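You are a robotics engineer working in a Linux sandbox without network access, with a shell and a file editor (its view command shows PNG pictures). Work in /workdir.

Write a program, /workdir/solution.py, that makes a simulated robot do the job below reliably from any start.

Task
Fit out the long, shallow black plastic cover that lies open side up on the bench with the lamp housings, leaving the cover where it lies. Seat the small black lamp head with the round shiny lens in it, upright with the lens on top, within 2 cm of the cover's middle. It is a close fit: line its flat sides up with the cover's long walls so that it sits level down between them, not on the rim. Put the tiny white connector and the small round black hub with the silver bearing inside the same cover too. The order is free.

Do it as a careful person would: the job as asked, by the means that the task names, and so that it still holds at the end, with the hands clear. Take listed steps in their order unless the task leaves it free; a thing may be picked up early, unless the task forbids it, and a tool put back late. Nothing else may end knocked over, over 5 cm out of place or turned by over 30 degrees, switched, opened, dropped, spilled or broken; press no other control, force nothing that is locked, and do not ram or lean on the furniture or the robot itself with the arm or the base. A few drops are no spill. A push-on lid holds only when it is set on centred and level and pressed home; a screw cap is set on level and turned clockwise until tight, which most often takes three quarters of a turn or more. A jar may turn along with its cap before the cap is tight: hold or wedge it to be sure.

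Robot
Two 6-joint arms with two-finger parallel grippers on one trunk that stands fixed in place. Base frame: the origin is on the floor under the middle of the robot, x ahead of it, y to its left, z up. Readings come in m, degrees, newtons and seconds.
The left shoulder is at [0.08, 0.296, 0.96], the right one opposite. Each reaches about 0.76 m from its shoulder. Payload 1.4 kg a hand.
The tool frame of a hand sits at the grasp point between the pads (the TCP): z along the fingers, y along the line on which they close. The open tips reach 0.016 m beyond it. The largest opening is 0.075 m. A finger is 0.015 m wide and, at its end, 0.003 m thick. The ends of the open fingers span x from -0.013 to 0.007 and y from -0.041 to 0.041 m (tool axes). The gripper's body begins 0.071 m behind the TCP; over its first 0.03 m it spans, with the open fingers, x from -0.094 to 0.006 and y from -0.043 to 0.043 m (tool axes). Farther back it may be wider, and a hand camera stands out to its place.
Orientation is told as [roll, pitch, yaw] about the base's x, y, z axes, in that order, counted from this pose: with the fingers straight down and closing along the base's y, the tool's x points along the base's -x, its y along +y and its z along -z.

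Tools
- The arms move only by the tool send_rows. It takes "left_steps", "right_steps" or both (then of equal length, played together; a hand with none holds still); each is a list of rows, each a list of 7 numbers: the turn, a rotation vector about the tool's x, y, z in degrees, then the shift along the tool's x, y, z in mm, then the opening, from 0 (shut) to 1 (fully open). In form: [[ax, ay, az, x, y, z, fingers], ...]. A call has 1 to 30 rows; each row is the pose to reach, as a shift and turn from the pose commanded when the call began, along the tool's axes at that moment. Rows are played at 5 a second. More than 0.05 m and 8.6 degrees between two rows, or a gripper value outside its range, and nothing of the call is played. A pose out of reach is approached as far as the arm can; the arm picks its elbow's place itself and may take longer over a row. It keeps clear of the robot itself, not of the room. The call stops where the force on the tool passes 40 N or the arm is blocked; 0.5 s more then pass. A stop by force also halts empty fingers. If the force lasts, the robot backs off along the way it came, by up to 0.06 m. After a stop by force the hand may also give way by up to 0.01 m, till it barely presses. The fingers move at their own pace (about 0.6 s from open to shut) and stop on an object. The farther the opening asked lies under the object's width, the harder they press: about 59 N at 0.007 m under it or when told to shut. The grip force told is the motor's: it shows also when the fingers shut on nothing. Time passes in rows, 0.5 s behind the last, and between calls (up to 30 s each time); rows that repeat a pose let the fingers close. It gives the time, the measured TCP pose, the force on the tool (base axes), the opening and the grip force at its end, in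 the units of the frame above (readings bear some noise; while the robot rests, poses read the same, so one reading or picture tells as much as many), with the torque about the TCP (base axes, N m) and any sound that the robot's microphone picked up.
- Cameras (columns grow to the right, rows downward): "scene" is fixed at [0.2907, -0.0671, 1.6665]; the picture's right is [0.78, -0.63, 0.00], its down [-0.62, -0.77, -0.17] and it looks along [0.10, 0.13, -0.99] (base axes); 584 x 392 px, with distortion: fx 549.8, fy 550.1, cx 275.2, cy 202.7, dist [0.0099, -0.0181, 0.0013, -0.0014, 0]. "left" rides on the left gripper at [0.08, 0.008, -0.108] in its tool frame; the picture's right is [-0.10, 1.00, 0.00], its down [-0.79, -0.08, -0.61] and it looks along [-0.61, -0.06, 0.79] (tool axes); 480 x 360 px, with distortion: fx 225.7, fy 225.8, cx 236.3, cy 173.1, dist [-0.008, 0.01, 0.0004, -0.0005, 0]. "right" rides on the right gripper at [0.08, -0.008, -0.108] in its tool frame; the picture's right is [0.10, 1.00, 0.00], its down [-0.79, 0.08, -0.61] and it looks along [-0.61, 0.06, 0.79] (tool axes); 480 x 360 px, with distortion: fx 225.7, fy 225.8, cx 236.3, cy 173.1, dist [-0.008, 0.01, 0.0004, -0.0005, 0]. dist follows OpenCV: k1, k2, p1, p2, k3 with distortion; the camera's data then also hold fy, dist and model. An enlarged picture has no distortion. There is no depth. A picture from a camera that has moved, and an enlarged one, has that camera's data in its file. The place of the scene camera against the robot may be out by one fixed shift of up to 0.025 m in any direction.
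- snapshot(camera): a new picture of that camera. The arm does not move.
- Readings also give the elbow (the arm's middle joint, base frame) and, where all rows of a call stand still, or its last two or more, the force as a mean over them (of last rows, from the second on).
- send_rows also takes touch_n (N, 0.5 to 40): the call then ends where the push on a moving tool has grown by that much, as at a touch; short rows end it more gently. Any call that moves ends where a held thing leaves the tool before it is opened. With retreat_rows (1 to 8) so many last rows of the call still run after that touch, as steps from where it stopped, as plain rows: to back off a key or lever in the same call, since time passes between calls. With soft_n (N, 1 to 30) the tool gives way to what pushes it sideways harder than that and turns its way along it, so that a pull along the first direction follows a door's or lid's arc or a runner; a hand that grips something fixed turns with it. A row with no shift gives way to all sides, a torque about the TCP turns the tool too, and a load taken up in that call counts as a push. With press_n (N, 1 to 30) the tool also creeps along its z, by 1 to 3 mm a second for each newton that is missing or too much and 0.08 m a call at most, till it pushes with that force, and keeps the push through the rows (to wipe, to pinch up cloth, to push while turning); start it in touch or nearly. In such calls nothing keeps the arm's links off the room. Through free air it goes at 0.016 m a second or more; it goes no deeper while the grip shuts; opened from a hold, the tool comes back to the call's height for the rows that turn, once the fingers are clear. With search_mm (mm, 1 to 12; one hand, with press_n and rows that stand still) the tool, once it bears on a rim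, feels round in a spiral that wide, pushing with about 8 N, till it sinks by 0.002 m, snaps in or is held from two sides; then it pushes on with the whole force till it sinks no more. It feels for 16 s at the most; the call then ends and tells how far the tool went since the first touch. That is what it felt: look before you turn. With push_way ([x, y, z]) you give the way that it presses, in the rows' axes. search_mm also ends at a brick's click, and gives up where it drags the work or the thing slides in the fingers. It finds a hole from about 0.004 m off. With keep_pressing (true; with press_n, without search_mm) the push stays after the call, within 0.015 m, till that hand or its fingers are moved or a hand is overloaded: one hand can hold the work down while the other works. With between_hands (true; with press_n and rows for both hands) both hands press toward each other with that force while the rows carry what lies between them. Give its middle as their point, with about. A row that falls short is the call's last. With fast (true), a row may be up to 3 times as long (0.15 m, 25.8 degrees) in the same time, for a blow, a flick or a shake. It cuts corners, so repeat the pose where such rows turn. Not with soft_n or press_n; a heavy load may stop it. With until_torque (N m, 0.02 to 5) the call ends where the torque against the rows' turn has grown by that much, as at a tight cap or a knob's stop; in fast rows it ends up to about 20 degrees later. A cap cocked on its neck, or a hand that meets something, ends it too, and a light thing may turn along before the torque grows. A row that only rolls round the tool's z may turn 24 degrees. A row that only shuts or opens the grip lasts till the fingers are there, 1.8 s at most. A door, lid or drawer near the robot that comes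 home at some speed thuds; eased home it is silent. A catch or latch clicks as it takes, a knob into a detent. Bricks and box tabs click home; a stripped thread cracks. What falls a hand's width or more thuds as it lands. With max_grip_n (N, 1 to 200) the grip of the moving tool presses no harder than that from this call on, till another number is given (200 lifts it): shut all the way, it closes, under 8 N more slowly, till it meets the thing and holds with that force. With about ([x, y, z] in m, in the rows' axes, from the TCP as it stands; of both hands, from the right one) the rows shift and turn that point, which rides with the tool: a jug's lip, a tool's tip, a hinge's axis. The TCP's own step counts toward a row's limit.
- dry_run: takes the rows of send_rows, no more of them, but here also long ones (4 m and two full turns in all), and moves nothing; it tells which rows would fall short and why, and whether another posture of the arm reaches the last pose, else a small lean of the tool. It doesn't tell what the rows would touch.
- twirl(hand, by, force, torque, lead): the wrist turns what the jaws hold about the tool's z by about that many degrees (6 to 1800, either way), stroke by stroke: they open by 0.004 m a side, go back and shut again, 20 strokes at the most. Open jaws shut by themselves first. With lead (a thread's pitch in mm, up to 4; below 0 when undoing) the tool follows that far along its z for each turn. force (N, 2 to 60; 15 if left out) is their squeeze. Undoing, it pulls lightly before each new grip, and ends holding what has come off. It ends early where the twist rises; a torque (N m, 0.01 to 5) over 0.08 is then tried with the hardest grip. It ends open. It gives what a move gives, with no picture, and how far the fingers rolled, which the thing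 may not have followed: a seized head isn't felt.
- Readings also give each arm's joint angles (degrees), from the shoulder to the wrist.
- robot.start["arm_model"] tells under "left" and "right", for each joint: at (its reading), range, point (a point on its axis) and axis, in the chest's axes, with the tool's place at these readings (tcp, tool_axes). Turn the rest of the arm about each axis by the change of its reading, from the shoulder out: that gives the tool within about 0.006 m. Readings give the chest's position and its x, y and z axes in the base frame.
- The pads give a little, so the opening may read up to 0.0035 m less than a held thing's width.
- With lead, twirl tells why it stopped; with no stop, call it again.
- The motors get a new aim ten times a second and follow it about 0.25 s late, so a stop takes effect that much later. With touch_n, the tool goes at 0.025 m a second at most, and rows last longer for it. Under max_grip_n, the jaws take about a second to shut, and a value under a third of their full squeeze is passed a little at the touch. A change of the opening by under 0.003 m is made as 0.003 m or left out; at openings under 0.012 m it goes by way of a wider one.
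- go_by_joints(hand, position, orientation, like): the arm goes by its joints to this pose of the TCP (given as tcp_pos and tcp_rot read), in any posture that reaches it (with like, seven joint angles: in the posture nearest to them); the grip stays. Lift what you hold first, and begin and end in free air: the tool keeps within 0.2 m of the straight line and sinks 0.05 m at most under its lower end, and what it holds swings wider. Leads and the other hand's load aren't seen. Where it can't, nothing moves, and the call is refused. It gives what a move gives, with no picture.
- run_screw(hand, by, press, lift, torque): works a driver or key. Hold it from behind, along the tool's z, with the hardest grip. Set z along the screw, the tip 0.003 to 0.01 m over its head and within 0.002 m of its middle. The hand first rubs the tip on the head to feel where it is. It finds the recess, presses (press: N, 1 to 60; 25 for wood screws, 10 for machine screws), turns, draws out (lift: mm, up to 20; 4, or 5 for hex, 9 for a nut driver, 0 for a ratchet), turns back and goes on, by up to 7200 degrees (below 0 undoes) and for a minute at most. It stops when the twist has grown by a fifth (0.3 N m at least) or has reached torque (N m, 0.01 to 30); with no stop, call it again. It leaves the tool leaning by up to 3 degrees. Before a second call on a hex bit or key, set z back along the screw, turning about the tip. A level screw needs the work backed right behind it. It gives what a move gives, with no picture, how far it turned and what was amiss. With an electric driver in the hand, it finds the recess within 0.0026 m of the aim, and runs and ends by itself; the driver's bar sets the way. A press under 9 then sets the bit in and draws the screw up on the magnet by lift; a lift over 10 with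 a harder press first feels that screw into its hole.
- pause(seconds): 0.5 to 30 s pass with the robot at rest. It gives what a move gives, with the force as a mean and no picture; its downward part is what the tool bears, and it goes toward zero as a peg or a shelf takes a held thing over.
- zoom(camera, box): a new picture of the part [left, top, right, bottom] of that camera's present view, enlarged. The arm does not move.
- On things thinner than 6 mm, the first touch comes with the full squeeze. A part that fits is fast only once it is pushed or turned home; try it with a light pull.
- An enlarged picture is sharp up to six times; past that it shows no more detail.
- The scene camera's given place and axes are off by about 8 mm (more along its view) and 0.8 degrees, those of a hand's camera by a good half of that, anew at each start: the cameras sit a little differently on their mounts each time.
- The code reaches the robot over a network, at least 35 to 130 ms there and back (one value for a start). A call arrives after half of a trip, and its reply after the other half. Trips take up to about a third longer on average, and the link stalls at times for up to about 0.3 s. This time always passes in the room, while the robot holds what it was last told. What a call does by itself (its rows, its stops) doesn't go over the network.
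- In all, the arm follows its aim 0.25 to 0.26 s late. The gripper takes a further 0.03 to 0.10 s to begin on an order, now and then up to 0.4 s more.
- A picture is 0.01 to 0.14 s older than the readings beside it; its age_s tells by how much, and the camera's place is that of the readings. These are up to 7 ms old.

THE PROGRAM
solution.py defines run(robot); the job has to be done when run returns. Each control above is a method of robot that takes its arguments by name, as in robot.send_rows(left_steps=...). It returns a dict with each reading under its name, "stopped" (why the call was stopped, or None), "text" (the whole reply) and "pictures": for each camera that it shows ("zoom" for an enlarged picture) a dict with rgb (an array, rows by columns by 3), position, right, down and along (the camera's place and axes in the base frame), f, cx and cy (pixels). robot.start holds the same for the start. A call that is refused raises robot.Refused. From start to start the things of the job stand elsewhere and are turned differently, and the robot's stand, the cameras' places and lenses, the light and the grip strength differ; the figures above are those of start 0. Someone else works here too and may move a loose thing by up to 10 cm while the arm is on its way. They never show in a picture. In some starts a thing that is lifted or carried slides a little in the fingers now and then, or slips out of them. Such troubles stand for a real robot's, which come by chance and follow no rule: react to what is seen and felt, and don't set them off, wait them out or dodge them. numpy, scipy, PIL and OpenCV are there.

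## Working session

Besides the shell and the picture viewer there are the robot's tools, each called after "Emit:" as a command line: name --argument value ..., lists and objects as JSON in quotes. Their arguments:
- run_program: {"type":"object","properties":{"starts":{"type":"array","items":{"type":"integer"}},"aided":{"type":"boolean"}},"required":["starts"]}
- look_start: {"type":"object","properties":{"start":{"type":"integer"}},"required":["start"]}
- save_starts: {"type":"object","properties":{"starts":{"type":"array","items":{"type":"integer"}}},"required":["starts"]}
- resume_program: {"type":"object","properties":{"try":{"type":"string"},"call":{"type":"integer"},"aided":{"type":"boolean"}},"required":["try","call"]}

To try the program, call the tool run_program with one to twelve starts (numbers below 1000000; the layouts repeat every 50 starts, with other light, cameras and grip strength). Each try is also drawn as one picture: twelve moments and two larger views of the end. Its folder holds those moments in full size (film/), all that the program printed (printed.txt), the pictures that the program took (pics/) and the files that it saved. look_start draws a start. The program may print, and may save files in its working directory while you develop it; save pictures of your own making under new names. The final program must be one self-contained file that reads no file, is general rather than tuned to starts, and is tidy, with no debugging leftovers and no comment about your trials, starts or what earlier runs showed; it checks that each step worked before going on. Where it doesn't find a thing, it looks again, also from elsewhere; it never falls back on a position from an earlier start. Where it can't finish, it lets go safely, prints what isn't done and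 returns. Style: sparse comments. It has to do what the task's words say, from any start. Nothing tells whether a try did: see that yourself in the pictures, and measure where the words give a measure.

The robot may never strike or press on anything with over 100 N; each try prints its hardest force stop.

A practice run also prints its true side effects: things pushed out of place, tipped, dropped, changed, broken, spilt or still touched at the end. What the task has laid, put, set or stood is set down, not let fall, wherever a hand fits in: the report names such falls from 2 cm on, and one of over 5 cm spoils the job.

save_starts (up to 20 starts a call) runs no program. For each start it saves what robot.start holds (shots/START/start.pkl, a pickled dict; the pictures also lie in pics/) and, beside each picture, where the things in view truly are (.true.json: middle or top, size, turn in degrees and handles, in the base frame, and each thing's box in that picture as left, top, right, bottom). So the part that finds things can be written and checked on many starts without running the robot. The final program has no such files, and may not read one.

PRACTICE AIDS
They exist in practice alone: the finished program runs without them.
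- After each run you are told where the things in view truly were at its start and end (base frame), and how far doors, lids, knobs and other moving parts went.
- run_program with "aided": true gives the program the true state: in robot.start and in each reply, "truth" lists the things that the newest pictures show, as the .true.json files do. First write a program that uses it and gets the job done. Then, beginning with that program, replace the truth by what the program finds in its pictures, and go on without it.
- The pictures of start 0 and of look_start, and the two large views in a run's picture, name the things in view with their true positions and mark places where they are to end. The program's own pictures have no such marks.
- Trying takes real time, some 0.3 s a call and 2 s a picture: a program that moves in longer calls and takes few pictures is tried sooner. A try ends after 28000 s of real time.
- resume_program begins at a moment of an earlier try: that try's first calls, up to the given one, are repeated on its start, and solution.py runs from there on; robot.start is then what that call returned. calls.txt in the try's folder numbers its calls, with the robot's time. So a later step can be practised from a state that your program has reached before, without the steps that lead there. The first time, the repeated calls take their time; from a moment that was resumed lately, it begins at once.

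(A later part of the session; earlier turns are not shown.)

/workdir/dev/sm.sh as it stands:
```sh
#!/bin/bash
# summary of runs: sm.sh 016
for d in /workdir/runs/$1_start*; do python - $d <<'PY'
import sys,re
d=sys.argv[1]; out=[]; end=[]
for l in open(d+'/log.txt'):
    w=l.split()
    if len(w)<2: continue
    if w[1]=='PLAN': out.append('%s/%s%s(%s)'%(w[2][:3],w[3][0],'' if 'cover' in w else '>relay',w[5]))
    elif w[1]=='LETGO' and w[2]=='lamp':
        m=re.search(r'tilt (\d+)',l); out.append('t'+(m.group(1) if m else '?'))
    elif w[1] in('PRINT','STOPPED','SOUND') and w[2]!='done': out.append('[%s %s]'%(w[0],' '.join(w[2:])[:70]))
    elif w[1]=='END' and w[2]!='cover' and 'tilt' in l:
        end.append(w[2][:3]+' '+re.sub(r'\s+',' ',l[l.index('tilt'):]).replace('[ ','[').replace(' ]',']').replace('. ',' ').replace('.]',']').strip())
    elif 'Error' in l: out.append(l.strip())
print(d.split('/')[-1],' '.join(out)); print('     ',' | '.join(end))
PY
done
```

Emit:
run_program --starts '[177,185,12,104,9,39,227,235,262,254,209,289]' --aided true

```text
start 177: the program ran to its end; ended at 250 s after 240 calls; force stops 0; side effects: none; picture: runs/032_start177/film.png
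truly, at the start (base frame, m): lamp head middle [0.458, 0.069, 0.778], turned -150.0 degrees; black yoke cover middle [0.498, -0.061, 0.761], turned 23.0 degrees; dropped connector middle [0.364, -0.025, 0.753], turned 164.0 degrees; red-dot spindle hub middle [0.366, 0.173, 0.761], turned 122.0 degrees; black lamp housing middle [0.524, 0.529, 0.845], turned 55.0 degrees; insulating tape middle [0.276, 0.148, 0.759], turned 45.0 degrees; red-dot hub bearing middle [0.366, 0.173, 0.775], slid to 0.0 (shut 0.0, open 0.007); black lamp housing middle [0.607, 0.131, 0.845], turned 31.0 degrees
truly, at the end (base frame, m): lamp head middle [0.504, -0.064, 0.791], turned -157.0 degrees; black yoke cover middle [0.498, -0.061, 0.761], turned 23.0 degrees; dropped connector middle [0.459, -0.095, 0.757], turned -79.0 degrees; red-dot spindle hub middle [0.451, -0.066, 0.77], turned 139.0 degrees; black lamp housing middle [0.524, 0.529, 0.845], turned 55.0 degrees
truly, parts that move: red-dot hub bearing slides from 0 (shut) to 7 (open) mm: 0 at the start, 0 to 0 on the way, 0 at the end
249 done

start 185: the program ran to its end; ended at 296 s after 290 calls; force stops 0; side effects: none; picture: runs/032_start185/film.png
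truly, at the start (base frame, m): lamp head middle [0.314, 0.068, 0.778], turned -156.0 degrees; black yoke cover middle [0.565, -0.097, 0.761], turned -147.0 degrees; dropped connector middle [0.394, -0.064, 0.753], turned 122.0 degrees; red-dot spindle hub middle [0.526, 0.113, 0.761], turned 153.0 degrees; insulating tape middle [0.347, 0.148, 0.759], turned 45.0 degrees; red-dot hub bearing middle [0.526, 0.113, 0.775], slid to 0.0 (shut 0.0, open 0.007); black lamp housing middle [0.678, 0.131, 0.845], turned 31.0 degrees
truly, at the end (base frame, m): lamp head middle [0.562, -0.092, 0.791], turned 123.0 degrees; black yoke cover middle [0.565, -0.096, 0.761], turned -147.0 degrees; dropped connector middle [0.536, -0.097, 0.757], turned 129.0 degrees; red-dot spindle hub middle [0.598, -0.059, 0.77], turned 89.0 degrees; black lamp housing middle [0.595, 0.529, 0.845], turned 55.0 degrees; insulating tape middle [0.347, 0.148, 0.759], turned 45.0 degrees
truly, parts that move: red-dot hub bearing slides from 0 (shut) to 7 (open) mm: 0 at the start, 0 to 0 on the way, 0 at the end
295 done

start 12: the program ran to its end; ended at 247 s after 240 calls; force stops 0; side effects: none; picture: runs/032_start12/film.png
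truly, at the start (base frame, m): lamp head middle [0.505, 0.209, 0.778], turned 52.0 degrees; black yoke cover middle [0.454, -0.074, 0.761], turned -55.0 degrees; dropped connector middle [0.361, 0.126, 0.753], turned 81.0 degrees; red-dot spindle hub middle [0.525, 0.09, 0.761], turned 103.0 degrees; red-dot hub bearing middle [0.525, 0.09, 0.775], slid to 0.0 (shut 0.0, open 0.007); insulating tape middle [0.346, 0.219, 0.759], turned 45.0 degrees; black lamp housing middle [0.594, 0.6, 0.845], turned 55.0 degrees
truly, at the end (base frame, m): lamp head middle [0.464, -0.076, 0.791], turned -55.0 degrees; black yoke cover middle [0.455, -0.073, 0.761], turned -55.0 degrees; dropped connector middle [0.417, -0.042, 0.757], turned -148.0 degrees; red-dot spindle hub middle [0.441, -0.029, 0.77], turned 133.0 degrees; insulating tape middle [0.346, 0.219, 0.759], turned 45.0 degrees
truly, parts that move: red-dot hub bearing slides from 0 (shut) to 7 (open) mm: 0 at the start, 0 to 0 on the way, 0 at the end
246 done

start 104: the program ran to its end; ended at 269 s after 225 calls; force stops 0; side effects: none; picture: runs/032_start104/film.png
truly, at the start (base frame, m): lamp head middle [0.455, 0.007, 0.778], turned -143.0 degrees; black yoke cover middle [0.511, -0.134, 0.761], turned -145.0 degrees; dropped connector middle [0.425, -0.047, 0.753], turned 145.0 degrees; red-dot spindle hub middle [0.553, 0.22, 0.761], turned 45.0 degrees; insulating tape middle [0.347, 0.148, 0.759], turned 45.0 degrees; red-dot hub bearing middle [0.553, 0.22, 0.775], slid to 0.0 (shut 0.0, open 0.007); black lamp housing middle [0.678, 0.131, 0.845], turned 31.0 degrees
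truly, at the end (base frame, m): lamp head middle [0.505, -0.132, 0.791], turned -145.0 degrees; black yoke cover middle [0.511, -0.134, 0.761], turned -145.0 degrees; dropped connector middle [0.542, -0.095, 0.757], turned 127.0 degrees; red-dot spindle hub middle [0.557, -0.119, 0.77], turned 43.0 degrees
truly, parts that move: red-dot hub bearing slides from 0 (shut) to 7 (open) mm: 0 at the start, 0 to 0 on the way, 0 at the end
267 done

start 9: the program ran to its end; ended at 243 s after 229 calls; force stops 0; side effects: none; picture: runs/032_start9/film.png
truly, at the start (base frame, m): lamp head middle [0.39, 0.023, 0.778], turned -4.0 degrees; black yoke cover middle [0.534, -0.079, 0.761], turned -93.0 degrees; dropped connector middle [0.332, 0.059, 0.753], turned 68.0 degrees; red-dot spindle hub middle [0.455, 0.158, 0.761], turned 56.0 degrees; insulating tape middle [0.347, 0.148, 0.759], turned 45.0 degrees; red-dot hub bearing middle [0.455, 0.158, 0.775], slid to 0.0 (shut 0.0, open 0.007); black lamp housing middle [0.678, 0.131, 0.845], turned 31.0 degrees; black lamp housing middle [0.595, 0.529, 0.845], turned 55.0 degrees
truly, at the end (base frame, m): lamp head middle [0.526, -0.083, 0.791], turned -4.0 degrees; black yoke cover middle [0.531, -0.078, 0.761], turned -95.0 degrees; dropped connector middle [0.518, -0.031, 0.757], turned 0.0 degrees; red-dot spindle hub middle [0.548, -0.036, 0.77], turned 80.0 degrees; black lamp housing middle [0.595, 0.529, 0.845], turned 55.0 degrees; insulating tape middle [0.347, 0.148, 0.759], turned 45.0 degrees
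truly, parts that move: red-dot hub bearing slides from 0 (shut) to 7 (open) mm: 0 at the start, 0 to 0 on the way, 0 at the end
242 done

start 39: the program ran to its end; ended at 250 s after 238 calls; force stops 0; side effects: none; picture: runs/032_start39/film.png
truly, at the start (base frame, m): lamp head middle [0.387, -0.031, 0.778], turned -175.0 degrees; black yoke cover middle [0.512, 0.021, 0.761], turned 110.0 degrees; dropped connector middle [0.328, -0.061, 0.752], turned 175.0 degrees; red-dot spindle hub middle [0.525, 0.237, 0.761], turned 17.0 degrees; insulating tape middle [0.347, 0.148, 0.759], turned 45.0 degrees; red-dot hub bearing middle [0.525, 0.237, 0.775], slid to 0.0 (shut 0.0, open 0.007); black lamp housing middle [0.678, 0.131, 0.845], turned 31.0 degrees; black lamp housing middle [0.595, 0.529, 0.845], turned 55.0 degrees
truly, at the end (base frame, m): lamp head middle [0.506, 0.022, 0.791], turned -159.0 degrees; black yoke cover middle [0.512, 0.021, 0.761], turned 110.0 degrees; dropped connector middle [0.508, -0.033, 0.757], turned -165.0 degrees; red-dot spindle hub middle [0.54, -0.019, 0.771], turned 59.0 degrees
truly, parts that move: red-dot hub bearing slides from 0 (shut) to 7 (open) mm: 0 at the start, 0 to 0 on the way, 0 at the end
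249 done

start 227: the program ran to its end; ended at 296 s after 245 calls; force stops 0; side effects: none; picture: runs/032_start227/film.png
truly, at the start (base frame, m): lamp head middle [0.458, 0.069, 0.778], turned -150.0 degrees; black yoke cover middle [0.498, -0.061, 0.761], turned 23.0 degrees; dropped connector middle [0.364, -0.025, 0.753], turned 164.0 degrees; red-dot spindle hub middle [0.366, 0.173, 0.761], turned 122.0 degrees; red-dot hub bearing middle [0.366, 0.173, 0.775], slid to 0.0 (shut 0.0, open 0.007); insulating tape middle [0.276, 0.148, 0.759], turned 45.0 degrees; black lamp housing middle [0.607, 0.131, 0.845], turned 31.0 degrees
truly, at the end (base frame, m): lamp head middle [0.506, -0.064, 0.791], turned -157.0 degrees; black yoke cover middle [0.498, -0.061, 0.761], turned 23.0 degrees; dropped connector middle [0.461, -0.096, 0.757], turned -77.0 degrees; red-dot spindle hub middle [0.452, -0.066, 0.77], turned 156.0 degrees; black lamp housing middle [0.524, 0.529, 0.845], turned 55.0 degrees; insulating tape middle [0.276, 0.148, 0.759], turned 45.0 degrees
truly, parts that move: red-dot hub bearing slides from 0 (shut) to 7 (open) mm: 0 at the start, 0 to 0 on the way, 0 at the end
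84 the connector is not where it was
294 done

start 235: the program ran to its end; ended at 278 s after 252 calls; force stops 0; side effects: none; picture: runs/032_start235/film.png
truly, at the start (base frame, m): lamp head middle [0.314, 0.068, 0.778], turned -156.0 degrees; black yoke cover middle [0.565, -0.097, 0.761], turned -147.0 degrees; dropped connector middle [0.394, -0.064, 0.753], turned 122.0 degrees; red-dot spindle hub middle [0.526, 0.113, 0.761], turned 153.0 degrees; insulating tape middle [0.347, 0.148, 0.759], turned 45.0 degrees; red-dot hub bearing middle [0.526, 0.113, 0.775], slid to 0.0 (shut 0.0, open 0.007); black lamp housing middle [0.678, 0.131, 0.845], turned 31.0 degrees
truly, at the end (base frame, m): lamp head middle [0.555, -0.097, 0.791], turned -147.0 degrees; black yoke cover middle [0.565, -0.097, 0.761], turned -147.0 degrees; dropped connector middle [0.536, -0.097, 0.757], turned -53.0 degrees; red-dot spindle hub middle [0.595, -0.062, 0.771], turned 83.0 degrees; insulating tape middle [0.347, 0.148, 0.759], turned 45.0 degrees
truly, parts that move: red-dot hub bearing slides from 0 (shut) to 7 (open) mm: 0 at the start, 0 to 0 on the way, 0 at the end
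209 the lamp is not where it was
278 done

start 262: the program ran to its end; ended at 243 s after 234 calls; force stops 0; side effects: none; picture: runs/032_start262/film.png
truly, at the start (base frame, m): lamp head middle [0.505, 0.209, 0.778], turned 52.0 degrees; black yoke cover middle [0.454, -0.074, 0.761], turned -55.0 degrees; dropped connector middle [0.361, 0.126, 0.753], turned 81.0 degrees; red-dot spindle hub middle [0.525, 0.09, 0.761], turned 103.0 degrees; insulating tape middle [0.347, 0.219, 0.759], turned 45.0 degrees; red-dot hub bearing middle [0.525, 0.09, 0.775], slid to 0.0 (shut 0.0, open 0.007); black lamp housing middle [0.595, 0.6, 0.845], turned 55.0 degrees
truly, at the end (base frame, m): lamp head middle [0.452, -0.08, 0.791], turned -55.0 degrees; black yoke cover middle [0.454, -0.074, 0.761], turned -55.0 degrees; dropped connector middle [0.411, -0.04, 0.757], turned -150.0 degrees; red-dot spindle hub middle [0.44, -0.029, 0.77], turned 85.0 degrees; black lamp housing middle [0.595, 0.6, 0.845], turned 55.0 degrees; insulating tape middle [0.347, 0.219, 0.759], turned 45.0 degrees
truly, parts that move: red-dot hub bearing slides from 0 (shut) to 7 (open) mm: 0 at the start, 0 to 0 on the way, 0 at the end
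243 done

start 254: the program ran to its end; ended at 487 s after 361 calls; force stops 0; side effects: none; picture: runs/032_start254/film.png
truly, at the start (base frame, m): lamp head middle [0.455, 0.007, 0.778], turned -143.0 degrees; black yoke cover middle [0.511, -0.134, 0.761], turned -145.0 degrees; dropped connector middle [0.425, -0.047, 0.753], turned 145.0 degrees; red-dot spindle hub middle [0.553, 0.22, 0.761], turned 45.0 degrees; insulating tape middle [0.347, 0.148, 0.759], turned 45.0 degrees; red-dot hub bearing middle [0.553, 0.22, 0.775], slid to 0.0 (shut 0.0, open 0.007); black lamp housing middle [0.678, 0.131, 0.845], turned 31.0 degrees
truly, at the end (base frame, m): lamp head middle [0.455, 0.007, 0.778], turned -143.0 degrees; black yoke cover middle [0.511, -0.134, 0.761], turned -145.0 degrees; dropped connector middle [0.425, -0.047, 0.753], turned 145.0 degrees; red-dot spindle hub middle [0.553, 0.22, 0.761], turned 45.0 degrees
truly, parts that move: red-dot hub bearing slides from 0 (shut) to 7 (open) mm: 0 at the start, 0 to 0 on the way, 0 at the end
75 the hub is not where it was
138 the hub is not where it was
160 the hub is not where it was
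185 the hub is not where it was
209 the hub is not where it was
233 the hub is not where it was
259 the hub is not where it was
284 the hub is not where it was
308 the hub is not where it was
333 the hub is not where it was
358 the hub is not where it was
382 the hub is not where it was
406 the hub is not where it was
430 the hub is not where it was
454 the hub is not where it was
479 the hub is not where it was
486 not done: hub, lamp

start 209: the program ran to its end; ended at 260 s after 233 calls; force stops 0; side effects: none; picture: runs/032_start209/film.png
truly, at the start (base frame, m): lamp head middle [0.39, 0.023, 0.778], turned -4.0 degrees; black yoke cover middle [0.534, -0.079, 0.761], turned -93.0 degrees; dropped connector middle [0.332, 0.059, 0.753], turned 68.0 degrees; red-dot spindle hub middle [0.455, 0.158, 0.761], turned 56.0 degrees; insulating tape middle [0.347, 0.148, 0.759], turned 45.0 degrees; red-dot hub bearing middle [0.455, 0.158, 0.775], slid to 0.0 (shut 0.0, open 0.007); black lamp housing middle [0.678, 0.131, 0.845], turned 31.0 degrees
truly, at the end (base frame, m): lamp head middle [0.525, -0.087, 0.791], turned 87.0 degrees; black yoke cover middle [0.532, -0.078, 0.761], turned -93.0 degrees; dropped connector middle [0.519, -0.03, 0.757], turned 3.0 degrees; red-dot spindle hub middle [0.548, -0.036, 0.77], turned 105.0 degrees; black lamp housing middle [0.595, 0.529, 0.845], turned 55.0 degrees; insulating tape middle [0.347, 0.148, 0.759], turned 45.0 degrees
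truly, parts that move: red-dot hub bearing slides from 0 (shut) to 7 (open) mm: 0 at the start, 0 to 0 on the way, 0 at the end
259 done

start 289: the program ran to its end; ended at 241 s after 233 calls; force stops 0; side effects: none; picture: runs/032_start289/film.png
truly, at the start (base frame, m): lamp head middle [0.387, -0.031, 0.778], turned -175.0 degrees; black yoke cover middle [0.512, 0.021, 0.761], turned 110.0 degrees; dropped connector middle [0.328, -0.061, 0.752], turned 175.0 degrees; red-dot spindle hub middle [0.525, 0.237, 0.761], turned 17.0 degrees; insulating tape middle [0.347, 0.148, 0.759], turned 45.0 degrees; red-dot hub bearing middle [0.525, 0.237, 0.775], slid to 0.0 (shut 0.0, open 0.007); black lamp housing middle [0.678, 0.131, 0.845], turned 31.0 degrees
truly, at the end (base frame, m): lamp head middle [0.504, 0.024, 0.791], turned 110.0 degrees; black yoke cover middle [0.512, 0.021, 0.761], turned 110.0 degrees; dropped connector middle [0.548, -0.019, 0.757], turned -151.0 degrees; red-dot spindle hub middle [0.514, -0.025, 0.77], turned 52.0 degrees; black lamp housing middle [0.595, 0.529, 0.845], turned 55.0 degrees
truly, parts that move: red-dot hub bearing slides from 0 (shut) to 7 (open) mm: 0 at the start, 0 to 0 on the way, 0 at the end
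240 done
```

```bash
cd /workdir && dev/sm.sh 032; head -60 runs/032_start254/log.txt | cut -c1-220; ls runs/032_start254/pics | head -50
```

```text
032_start104 con/r(5.2) hub/l(7.4) lam/r(0.9) t5
      con tilt 0 z [4 10] rel [-47.8 -14.2 7] | hub tilt 18 z [3 38] rel [-46.3 14.1 20] | lam tilt 5 z [10 71] rel [3.8 -5.1 41]
032_start12 con/l(1.9) hub/l(2.0) lam/l(2.0) t7
      con tilt 0 z [4 10] rel [-47.2 -13.3 7] | hub tilt 17 z [3 38] rel [-44.1 13.8 20] | lam tilt 7 z [9 72] rel [7.6 5.7 41]
032_start177 con/r(2.1) hub/r(1.2) lam/r(0.9) t5
      con tilt 0 z [4 10] rel [-49.2 -16.1 7] | hub tilt 18 z [2 39] rel [-45.2 13.8 20] | lam tilt 5 z [10 71] rel [4.4 -5.1 41]
032_start185 con/r(4.9) hub/r(1.7) lam/r(0.9) t6 lam/r(0.9) t4
      con tilt 0 z [4 10] rel [24.9 -15 7] | hub tilt 17 z [2 39] rel [-47.8 -13.1 20] | lam tilt 4 z [11 71] rel [0.3 -5 41]
032_start209 con/r(3.2) hub/l(1.9) lam/r(2.3) t5
      con tilt 0 z [4 10] rel [-47.3 -15.5 7] | hub tilt 17 z [2 38] rel [-42.8 13.8 20] | lam tilt 6 z [10 71] rel [9.4 -6.5 41]
032_start227 con/r(1.7) [84.0 the connector is not where it was] con/r(1.7) hub/r(1.2) lam/r(2.2) t6
      con tilt 0 z [4 10] rel [-47.7 -17.8 7] | hub tilt 18 z [1 39] rel [-44.3 13.4 20] | lam tilt 6 z [10 71] rel [6.2 -5.9 41]
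032_start235 con/r(5.3) hub/r(1.6) lam/r(1.2) [208.8 the lamp is not where it was] lam/r(1.2) t4
      con tilt 0 z [4 10] rel [24.3 -15.8 7] | hub tilt 18 z [1 40] rel [-44.2 -13 21] | lam tilt 4 z [11 71] rel [8.4 -5.4 41]
032_start254 hub/r(1.7) [74.7 the hub is not where it was] hub/r(1.9) [138.5 the hub is not where it was] hub/r(2.1) [160.5 the hub is not where it was] hub/r(2.4) [185.2 the hub is not where it was] hub/r(2.6) [209.1 the hub is not where it was] hub/r(2.6) [233.1 the hub is not where it was] hub/r(3.1) [258.6 the hub is not where it was] hub/r(3.4) [284.0 the hub is not where it was] hub/r(3.8) [308.1 the hub is not where it was] hub/r(3.8) [333.1 the hub is not where it was] hub/r(3.7) [357.6 the hub is not where it was] hub/r(4.1) [382.1 the hub is not where it was] hub/r(4.4) [405.6 the hub is not where it was] hub/r(4.9) [430.3 the hub is not where it was] hub/r(4.9) [454.5 the hub is not where it was] hub/r(5.0) [478.7 the hub is not where it was] [486.2 not done: hub, lamp]
      con tilt 0 z [0 6] | hub tilt 0 z [0 22] | lam tilt 0 z [0 56]
032_start262 con/l(2.2) hub/l(1.6) lam/l(1.2) t5
      con tilt 0 z [4 10] rel [-52.5 -15.7 7] | hub tilt 17 z [1 39] rel [-44.9 14.3 20] | lam tilt 5 z [10 71] rel [3.8 -5.1 41]
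032_start289 con/r(4.8) hub/l(1.5) lam/l(1.0) t7
      con tilt 0 z [4 10] rel [-49.9 -20.1 7] | hub tilt 18 z [2 39] rel [-43.9 13.9 20] | lam tilt 7 z [9 72] rel [5.6 6.5 41]
032_start39 con/r(5.0) hub/l(1.6) lam/l(1.0) t6
      con tilt 0 z [4 10] rel [-49.4 22.2 7] | hub tilt 18 z [1 40] rel [-47.2 -12.6 21] | lam tilt 6 z [10 72] rel [3 5.3 41]
032_start9 con/r(3.3) hub/l(1.9) lam/r(1.5) t4
      con tilt 0 z [4 10] rel [-45.7 -17 7] | hub tilt 17 z [3 38] rel [-43.3 13.3 20] | lam tilt 4 z [11 71] rel [5.4 -4.5 41]
   6.1  move #1 l [272.1 512.1 270. ] r[  0. -25.  45.] miss [-0.5  0.6 -3. ] [-0.4  0.4 -0. ] open 74.9 F [-0.8, -1.2, -1.2]
   8.8  jaws 0.0 0.0 41.1
  10.6  jaws 0.0375 0.0382 0.0
  12.4  jaws 0.075 0.0749 0.0
  12.4 calibrate left 0.7724501792410824 [  80.3   10.3 -102.6]
  18.7  move #9 r [ 272.1 -512.1  270. ] r[ -0. -25. -45.] miss [ 1.3 -0.5 -2.4] [0.2 0.2 0.1] open 74.9 F [-2.8, 4.4, -4.5]
  21.6  jaws 0.0 0.0 43.5
  23.5  jaws 0.0375 0.0382 0.1
  25.3  jaws 0.075 0.0749 0.0
  25.3 calibrate right 0.8683291776507258 [  78.5  -11.5 -104.7]
  25.3 mosaic #0
  25.3   find cover [0.81, 0.63, 0.11, 0.1, 0.1, 0.1, 0] [ 497.3 -138.9  -30.5] r[   0.     0.  -145.4] | true [ 511. -134.] yaw -145.0 tilt 0 z [ 0. 22.]
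  25.3    fit #-1 cover 0.81 [ 497.4 -138.9    0. ] r[   0.     0.  -145.4] moved [ 0.1 -0.   0. ] | true [ 511. -134.] yaw -145.0 tilt 0 z [ 0. 22.]
  25.3   find lamp [0.68, 0.68, 0.66, 0.36, 0.34, 0.32, 0.31] [442.1   3.6   0. ] r[ 0.   0.  37.8] | true [455.   7.] yaw -143.0 tilt 0 z [ 0. 56.]
  25.3   find hub [0.48, 0.47, 0.44, 0] [414.7 -41.3   0. ] r[0. 0. 0.] | true [553. 220.] yaw 45.0 tilt 0 z [ 0. 22.]
  25.3   find connector [0.46, 0.43, 0.41, 0.38, 0.37, 0.31, 0.31] None | true [425. -47.] yaw 145.0 tilt 0 z [0. 6.]
  25.3 survey {'connector': False, 'hub': False, 'lamp': False} rise 0.030486232262236568
  25.3     cover [ 497.4 -138.9    0. ] r[   0.     0.  -145.4] [0. 0. 0.] r[ 0.  0. -0.] | true [ 511. -134.] yaw -145.0 tilt 0 z [ 0. 22.]
  25.3     lamp [442.1   3.6   0. ] r[ 0.   0.  37.8] [ -35.4 -148.7    0. ] r[   0.     0.  -176.8] | true [455.   7.] yaw -143.0 tilt 0 z [ 0. 56.]
  25.3     hub [414.7 -41.3   0. ] r[0. 0. 0.] [  12.7 -127.3    0. ] r[  0.    0.  145.4] | true [553. 220.] yaw 45.0 tilt 0 z [ 0. 22.]
  38.1  move #27 l [355.4 247.9 270. ] r[  0. -25. -10.] miss [-0.5 -2.1 -0.6] [-0.1  0.3 -0.5] open 74.9 F [-2.6, 1.1, -1.6]
  38.1   locate True -1 shift [-18.7   5.2   3.3] turn [-0.4 -2.6 -2.3] sd [0.3 0.3 0.2 1.5 1.7 1.3]
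  38.1 mosaic #1
  38.1   find connector [0.48, 0.46, 0.41, 0.4, 0.4, 0.39, 0.38] [359.1 125.3   0. ] r[   0.    0. -126.] | true [425. -47.] yaw 145.0 tilt 0 z [0. 6.]
  42.9  move #34 l [289.8 107.2 270. ] r[  0. -25. -40.] miss [-0.7 -0.5 -0.4] [ 0.   0.3 -0.1] open 74.9 F [0.9, 0.3, 0.8]
  42.9   locate True -1 shift [-1.7 -2.6 -0.3] turn [ 0.4 -0.1  0. ] sd [0.3 0.3 0.2 1.5 1.6 1.4]
  48.1  move #36 l [272.1 512.1 270. ] r[  0. -25.  45.] miss [-0.5  0.5  0.2] [ 0.3 -0.   0.1] open 74.9 F [-2.7, -1.7, -1.2]
  52.2  move #38 r [ 355.4 -247.9  270. ] r[ -0. -25.  10.] miss [-0.8  1.5 -1.5] [ 0.1  0.3 -0. ] open 74.9 F [-2.0, -1.1, -2.1]
  52.2   locate True -1 shift [-17.2 -10.3   4.1] turn [-2.3 -0.   3.5] sd [0.2 0.3 0.2 1.4 1.1 1.5]
  55.1  move #40 r [ 289.8 -107.2  270. ] r[  0. -25.  40.] miss [-0.2  0.7 -0.8] [ 0.2  0.1 -0.2] open 74.9 F [-1.3, -1.2, -0.6]
  55.1   locate True -1 shift [ 4.6 -1.7 -1.6] turn [-0.5  0.   0.1] sd [0.2 0.2 0.2 1.2 0.9 1.1]
  60.4  move #42 r [ 272.1 -512.1  270. ] r[ -0. -25. -45.] miss [-3.  -0.6 -0.2] [-0.   0.4 -0.2] open 74.9 F [-1.2, 1.7, -1.8]
  61.2   option connector cover None
  61.2   option connector None None
  61.2   option hub cover right 1.7 [-44.  -9.  13.]
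  61.2 PLAN hub right cost 1.7 [412.2 -44.4  31.5] r[  0.  -25.   51.1] cover [-44.  -9.  13.] height 0.038 via [ 0.4 -0.1]
  70.1  move #44 r [ 302.8 -123.8  270. ] r[ -0. -25.  36.] miss [ 0.6  0.6 -1.3] [ 0.2  0.3 -0.2] open 74.9 F [-3.0, -1.8, -3.0]
  71.9  jaws 0.052000000000000005 0.0518 0.0
  71.9   locate True -1 shift [-1.1  0.6  0.4] turn [ 0.  -0.1 -0.1] sd [0.2 0.2 0.2 1.2 0.9 1.2]
  74.7  move #47 r [389.9 -60.6 131.5] r[  0.  -25.   51.1] miss [-1.7 -0.7  1.2] [-0.1 -0.1  0.2] open 51.8 F [-5.0, -1.7, 0.5]
  74.7   locate True -1 shift [ 1.9 -0.5 -0.8] turn [-0.1  0.3  0.2] sd [0.2 0.2 0.2 0.5 0.4 0.5]
  74.7    fit #2 hub 0.31 [408.  -44.1  -0.7] r[-0.1  0.1  0. ] moved [-6.7 -2.7 -0.7] | true [553. 220.] yaw 45.0 tilt 0 z [ 0. 22.]
  74.7    fit #3 hub 0.37 [416.4 -25.4   0.1] r[-0. -0.  0.] moved [ 1.7 15.9  0.1] | true [553. 220.] yaw 45.0 tilt 0 z [ 0. 22.]
  74.7 PRINT the hub is not where it was
  81.5  move #50 r [ 272.1 -512.1  270. ] r[ -0. -25. -45.] miss [ 0.3 -3.1  1.2] [-0.3  0.1 -0.1] open 51.8 F [-3.8, 3.1, -3.4]
  82.3 mosaic #4
  82.3    fit #-1 cover 0.81 [ 497.4 -139.     0. ] r[   0.     0.  -145.4] moved [-0.  -0.1  0. ] | true [ 511. -134.] yaw -145.0 tilt 0 z [ 0. 22.]
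  82.3    fit #-1 lamp 0.67 [442.2   3.7   0. ] r[ 0.   0.  37.2] moved [0.  0.1 0. ] | true [455.   7.] yaw -143.0 tilt 0 z [ 0. 56.]
  82.3   find lamp [0.68, 0.68, 0.66, 0.36, 0.34, 0.33, 0.32] [442.2   3.6   0. ] r[ 0.   0.  36.6] | true [455.   7.] yaw -143.0 tilt 0 z [ 0. 56.]
  82.3    fit #-1 hub 0.48 [414.1 -42.    0. ] r[0. 0. 0.] moved [-0.6 -0.7  0. ] | true [553. 220.] yaw 45.0 tilt 0 z [ 0. 22.]
  82.3   find hub [0.47, 0.47, 0.44, 0] [414.4 -41.8   0. ] r[0. 0. 0.] | true [553. 220.] yaw 45.0 tilt 0 z [ 0. 22.]
  82.3    fit #-1 connector 0.28 [353.2 130.8   0.3] r[   0.     0.  -127.1] moved [-5.9  5.4  0.3] | true [425. -47.] yaw 145.0 tilt 0 z [0. 6.]
  82.3   find connector [0.38, 0.37, 0.37, 0.37, 0.37, 0.33, 0.31] None | true [425. -47.] yaw 145.0 tilt 0 z [0. 6.]
  82.3 survey {'connector': False, 'hub': False, 'lamp': False} rise 0.030486232262236568
  82.3     cover [ 497.4 -139.     0. ] r[   0.     0.  -145.4] [0. 0. 0.] r[ 0.  0. -0.] | true [ 511. -134.] yaw -145.0 tilt 0 z [ 0. 22.]
  82.3     lamp [442.2   3.7   0. ] r[ 0.   0.  37.2] [ -35.7 -148.7    0. ] r[   0.     0.  -177.5] | true [455.   7.] yaw -143.0 tilt 0 z [ 0. 56.]
  82.3     hub [414.1 -42.    0. ] r[0. 0. 0.] [  13.4 -127.1    0. ] r[  0.    0.  145.4] | true [553. 220.] yaw 45.0 tilt 0 z [ 0. 22.]
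  91.2  move #62 l [349.8 377.6 270. ] r[ -0. -25.  15.] miss [-1.   0.6 -0.6] [-0.4  0.   0. ] open 74.9 F [-2.2, -0.5, -2.3]
  91.2   locate True -1 shift [ 2.2  5.8 -0.1] turn [-0.8 -0.4  0.1] sd [0.3 0.3 0.2 1.6 1.5 1.6]
  91.2 mosaic #5
000_left.json
000_left.png
000_right.json
000_right.png
000_scene.json
000_scene.png
005_zoom.json
005_zoom.png
007_zoom.json
007_zoom.png
010_zoom.json
010_zoom.png
015_zoom.json
015_zoom.png
017_zoom.json
017_zoom.png
020_zoom.json
020_zoom.png
021_scene.json
021_scene.png
022_zoom.json
022_zoom.png
023_zoom.json
023_zoom.png
024_zoom.json
024_zoom.png
025_zoom.json
025_zoom.png
026_zoom.json
026_zoom.png
027_zoom.json
027_zoom.png
028_zoom.json
028_zoom.png
029_zoom.json
029_zoom.png
030_zoom.json
030_zoom.png
033_left.json
033_left.png
034_left.json
034_left.png
035_zoom.json
035_zoom.png
036_zoom.json
036_zoom.png
037_zoom.json
037_zoom.png
038_zoom.json
038_zoom.png
```

```bash
cd /workdir && cat src/f_scene.py
```

```text
# ---------------------------------------------------------------- the scene

PARTS = ("connector", "hub", "lamp")
HEIGHT = {"connector": 6 * MM, "hub": 29 * MM, "lamp": 56 * MM}
ROUGHLY = {"cover": spread(yaw=2, across=3), "lamp": spread(yaw=10, across=2),
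           "hub": spread(across=2), "connector": spread(yaw=12, across=1.5)}
NEARLY = {"cover": spread(yaw=1, across=2), "lamp": spread(yaw=2, across=2),
          "hub": spread(across=2), "connector": spread(yaw=4, across=1.5, height=1)}
CONVINCING = {"cover": 0.45, "lamp": 0.48, "hub": 0.44, "connector": 0.42}
PLAIN = {"cover": 0.72, "lamp": 0.68, "hub": 0.55, "connector": 0.42}


def askew(name, tilt, height):
    """The uncertainty of a thing that may lie tilted, while the place of its top is known."""
    return recentred(spread(tilt=tilt, height=height), np.array([0, 0, -HEIGHT[name]]))


def lean_by_lens(y):
    """The tilt of the lamp head on the rib against a wall, from how far aside its lens is."""
    return (abs(y) - 3.7 * MM) / (44 * MM)


class Scene:
    """What lies where, in the scene camera's map."""

    def __init__(self, robot):
        self.robot, self.things, self.housings = robot, {}, Housings()
        self.bench = self.camera_rise = None
        self.homes, self.mishaps, self.level_enough = {}, [], 6 * DEG

    def shapes(self, but=None):
        return [(SHAPES[name], T) for name, T in self.things.items() if name != but]

    def in_cover(self, T):
        return inverse(self.things["cover"]) @ T

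    def is_inside(self, T):
        return "cover" in self.things and np.all(abs(self.in_cover(T)[:2, 3]) < (95 * MM, 30 * MM))

    def overhang(self, side):
        """The share of the cover's one long half that juts over the mat's edge, where a load would tip it."""
        points = [(x, side * y, 0) for x in (-80, -40, 0, 40, 80) for y in (10, 20, 30)]
        return 1 - COARSE.read(self.bench.mat, apply(self.things["cover"], np.multiply(points, MM))).mean()

    def settled(self, name, T):
        """How a part comes to lie that is let go at T in the cover."""
        x, y, _ = self.in_cover(T)[:3, 3]
        if name == "hub" and x < 30 * MM:
            # It is too wide for the floor beside the rib, and leans on it.
            leaning = turn([-np.sign(y) * 18 * DEG, 0, 0])
            return self.things["cover"] @ pose(leaning, (x, np.sign(y) * 11 * MM, 10 * MM))
        if name == "lamp" and abs(y) < 22 * MM:
            lean = np.clip(lean_by_lens(y), 4 * DEG, 20 * DEG)
            level = upright(x, np.sign(y) * (4 * MM - lean * 9 * MM), yaw_of(self.in_cover(T)), RIB)
            return self.things["cover"] @ nudged(level, (-np.sign(y) * lean, 0, 0, 0, 0, 0))
        return aloft(T, {"connector": FLOOR, "hub": RING, "lamp": RIB}[name])

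    def is_done(self, name):
        if name not in self.things or not self.is_inside(self.things[name]):
            return False
        T = self.in_cover(self.things[name])
        x, y, z = T[:3, 3]
        if name == "lamp":
            square = abs(wrapped(yaw_of(T), np.pi / 2)) < 7 * DEG
            tilts = tilt_of(T), lean_by_lens(apply(T, (0, 0, 53 * MM))[1])
            level = max(tilts[0], np.mean(tilts)) < self.level_enough
            return abs(x) < 16 * MM and abs(y) < 7 * MM and 8 * MM < z < 18.5 * MM and level and square
        # Until the lamp head is in, the others have to leave room for it.
        lamp_is_in = "lamp" in self.things and self.is_inside(self.things["lamp"])
        if name == "hub":
            return z < 21 * MM and abs(y) < 17 * MM and (lamp_is_in or not -37 * MM < x < 54 * MM)
        return z < 10 * MM and (lamp_is_in or abs(y) > 8 * MM or not -34 * MM < x < 48 * MM)

    def is_loose(self, name):
        """Whether a part lies in or on the cover, where it need not be level."""
        return name != "cover" and "cover" in self.things and np.all(
            abs(self.in_cover(self.things[name])[:2, 3]) < np.add((100 * MM, 35 * MM), GRIPS[name].width / 2 - 3 * MM))

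    def leeway(self, name, times=1):
        """How far a thing may be from where it was last seen."""
        cov = NEARLY[name] + spread(across=3 * (times - 1))
        return cov + askew(name, 2 * times, 1.5) + spread(tilt=2) if self.is_loose(name) else cov

    def update(self, view, name, hidden=()):
        """Looks for a thing where it was last, and all over the bench unless it is plainly there."""
        T, score = self.things.get(name), 0.0
        if T is not None:
            start = T if self.is_loose(name) else upright(*T[:2, 3], yaw_of(T))
            T, score = fit(view, name, start, self.leeway(name), self.shapes(but=name))
            if score < CONVINCING[name] and self.is_screened(view, name):
                return
            del self.things[name]
        if score < PLAIN[name]:
            found = self.find(view, name, hidden)
            if found[1] > score + 0.03 or score < CONVINCING[name]:
                T, score = found
        if score >= CONVINCING[name]:
            self.things[name] = T

    def update_cover(self, view):
        """What lies in the cover has gone wherever the cover went."""
        contents = [name for name in PARTS if name in self.things and self.is_inside(self.things[name])]
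        before = self.things.get("cover")
        self.update(view, "cover")
        if contents and "cover" in self.things:
            move = self.things["cover"] @ inverse(before)
            if abs(yaw_of(move)) < np.pi / 2:
                self.things.update({name: move @ self.things[name] for name in contents})

    def find(self, view, name, hidden):
        """Looks for a thing on the mat as far as that is known, and then on the rest of the bench."""
        free = COARSE.seen(view, BENCH)
        if name != "cover":
            for shape, T in [*self.shapes(but="cover"), *hidden]:
                free &= ~grown(COARSE.project(view, view.silhouette(shape, T) > 0, BENCH + HEIGHT[name]), 1)
        near = grown(self.bench.mat, 35 if name == "cover" else 15)
        for area, caution in ((near, 0.0), (self.bench.outskirts & ~near, 0.12)):
            if (area & free).any():
                found = [fit(view, name, *self.supposed(view, name, T), [*self.shapes(), *hidden])
                         for T in guesses(view, name, area & free)]
                T, score = max(found, key=second, default=(None, 0.0))
                if score > CONVINCING[name] + caution:
                    return T, score
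        return None, 0.0

    def supposed(self, view, name, T):
        """The pose and doubt from which to fit a thing that seems to stand at T."""
        ray = np.r_[0, 0, 0, (T[:3, 3] - view.eye) / (view.eye[2] - BENCH)]
        if self.camera_rise is None:
            return T, ROUGHLY[name] + np.outer(ray, ray) * (20 * MM) ** 2
        if name == "cover" or not self.is_inside(T):
            return T, ROUGHLY[name]
        higher = shifted(T, -ray[3:] * (FLOOR if name == "connector" else RIB))
        return self.settled(name, higher), ROUGHLY[name] + askew(name, 8, 2)

    def missing(self):
        return [name for name in SHAPES if name not in self.things]

    def survey(self):
        view = mosaic(self.robot, "scene", 3)
        if self.camera_rise is None:
            # The cover's known size tells how high the camera truly hangs.
            self.bench = Bench(view)
            self.update(view, "cover")
            self.camera_rise = BENCH - self.things["cover"][2, 3] if self.things else 0.0
        view.T = raised(view.T, self.camera_rise)
        self.bench = Bench(view)
        self.update_cover(view)
        for name in PARTS[::-1]:
            self.update(view, name)
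        covered = sum((view.silhouette(*part) for part in self.shapes()), np.zeros(view.size[::-1], np.uint8))
        self.bench.leave_out(grown(COARSE.project(view, covered > 0, BENCH), 2))
        self.housings.add(view, self.bench, covered > 0)

    def is_screened(self, view, name):
        """Whether a small part that has been put in may be out of this view's sight."""
        if name not in ("hub", "connector") or not self.is_done(name):
            return False
        corners = apply(self.things[name], SHAPES[name].solids[-1])
        hidden = [shape.hides(T, corners, view.eye) for shape, T in self.shapes(but=name)]
        return np.any(hidden) or not view.shows(corners).all()
```

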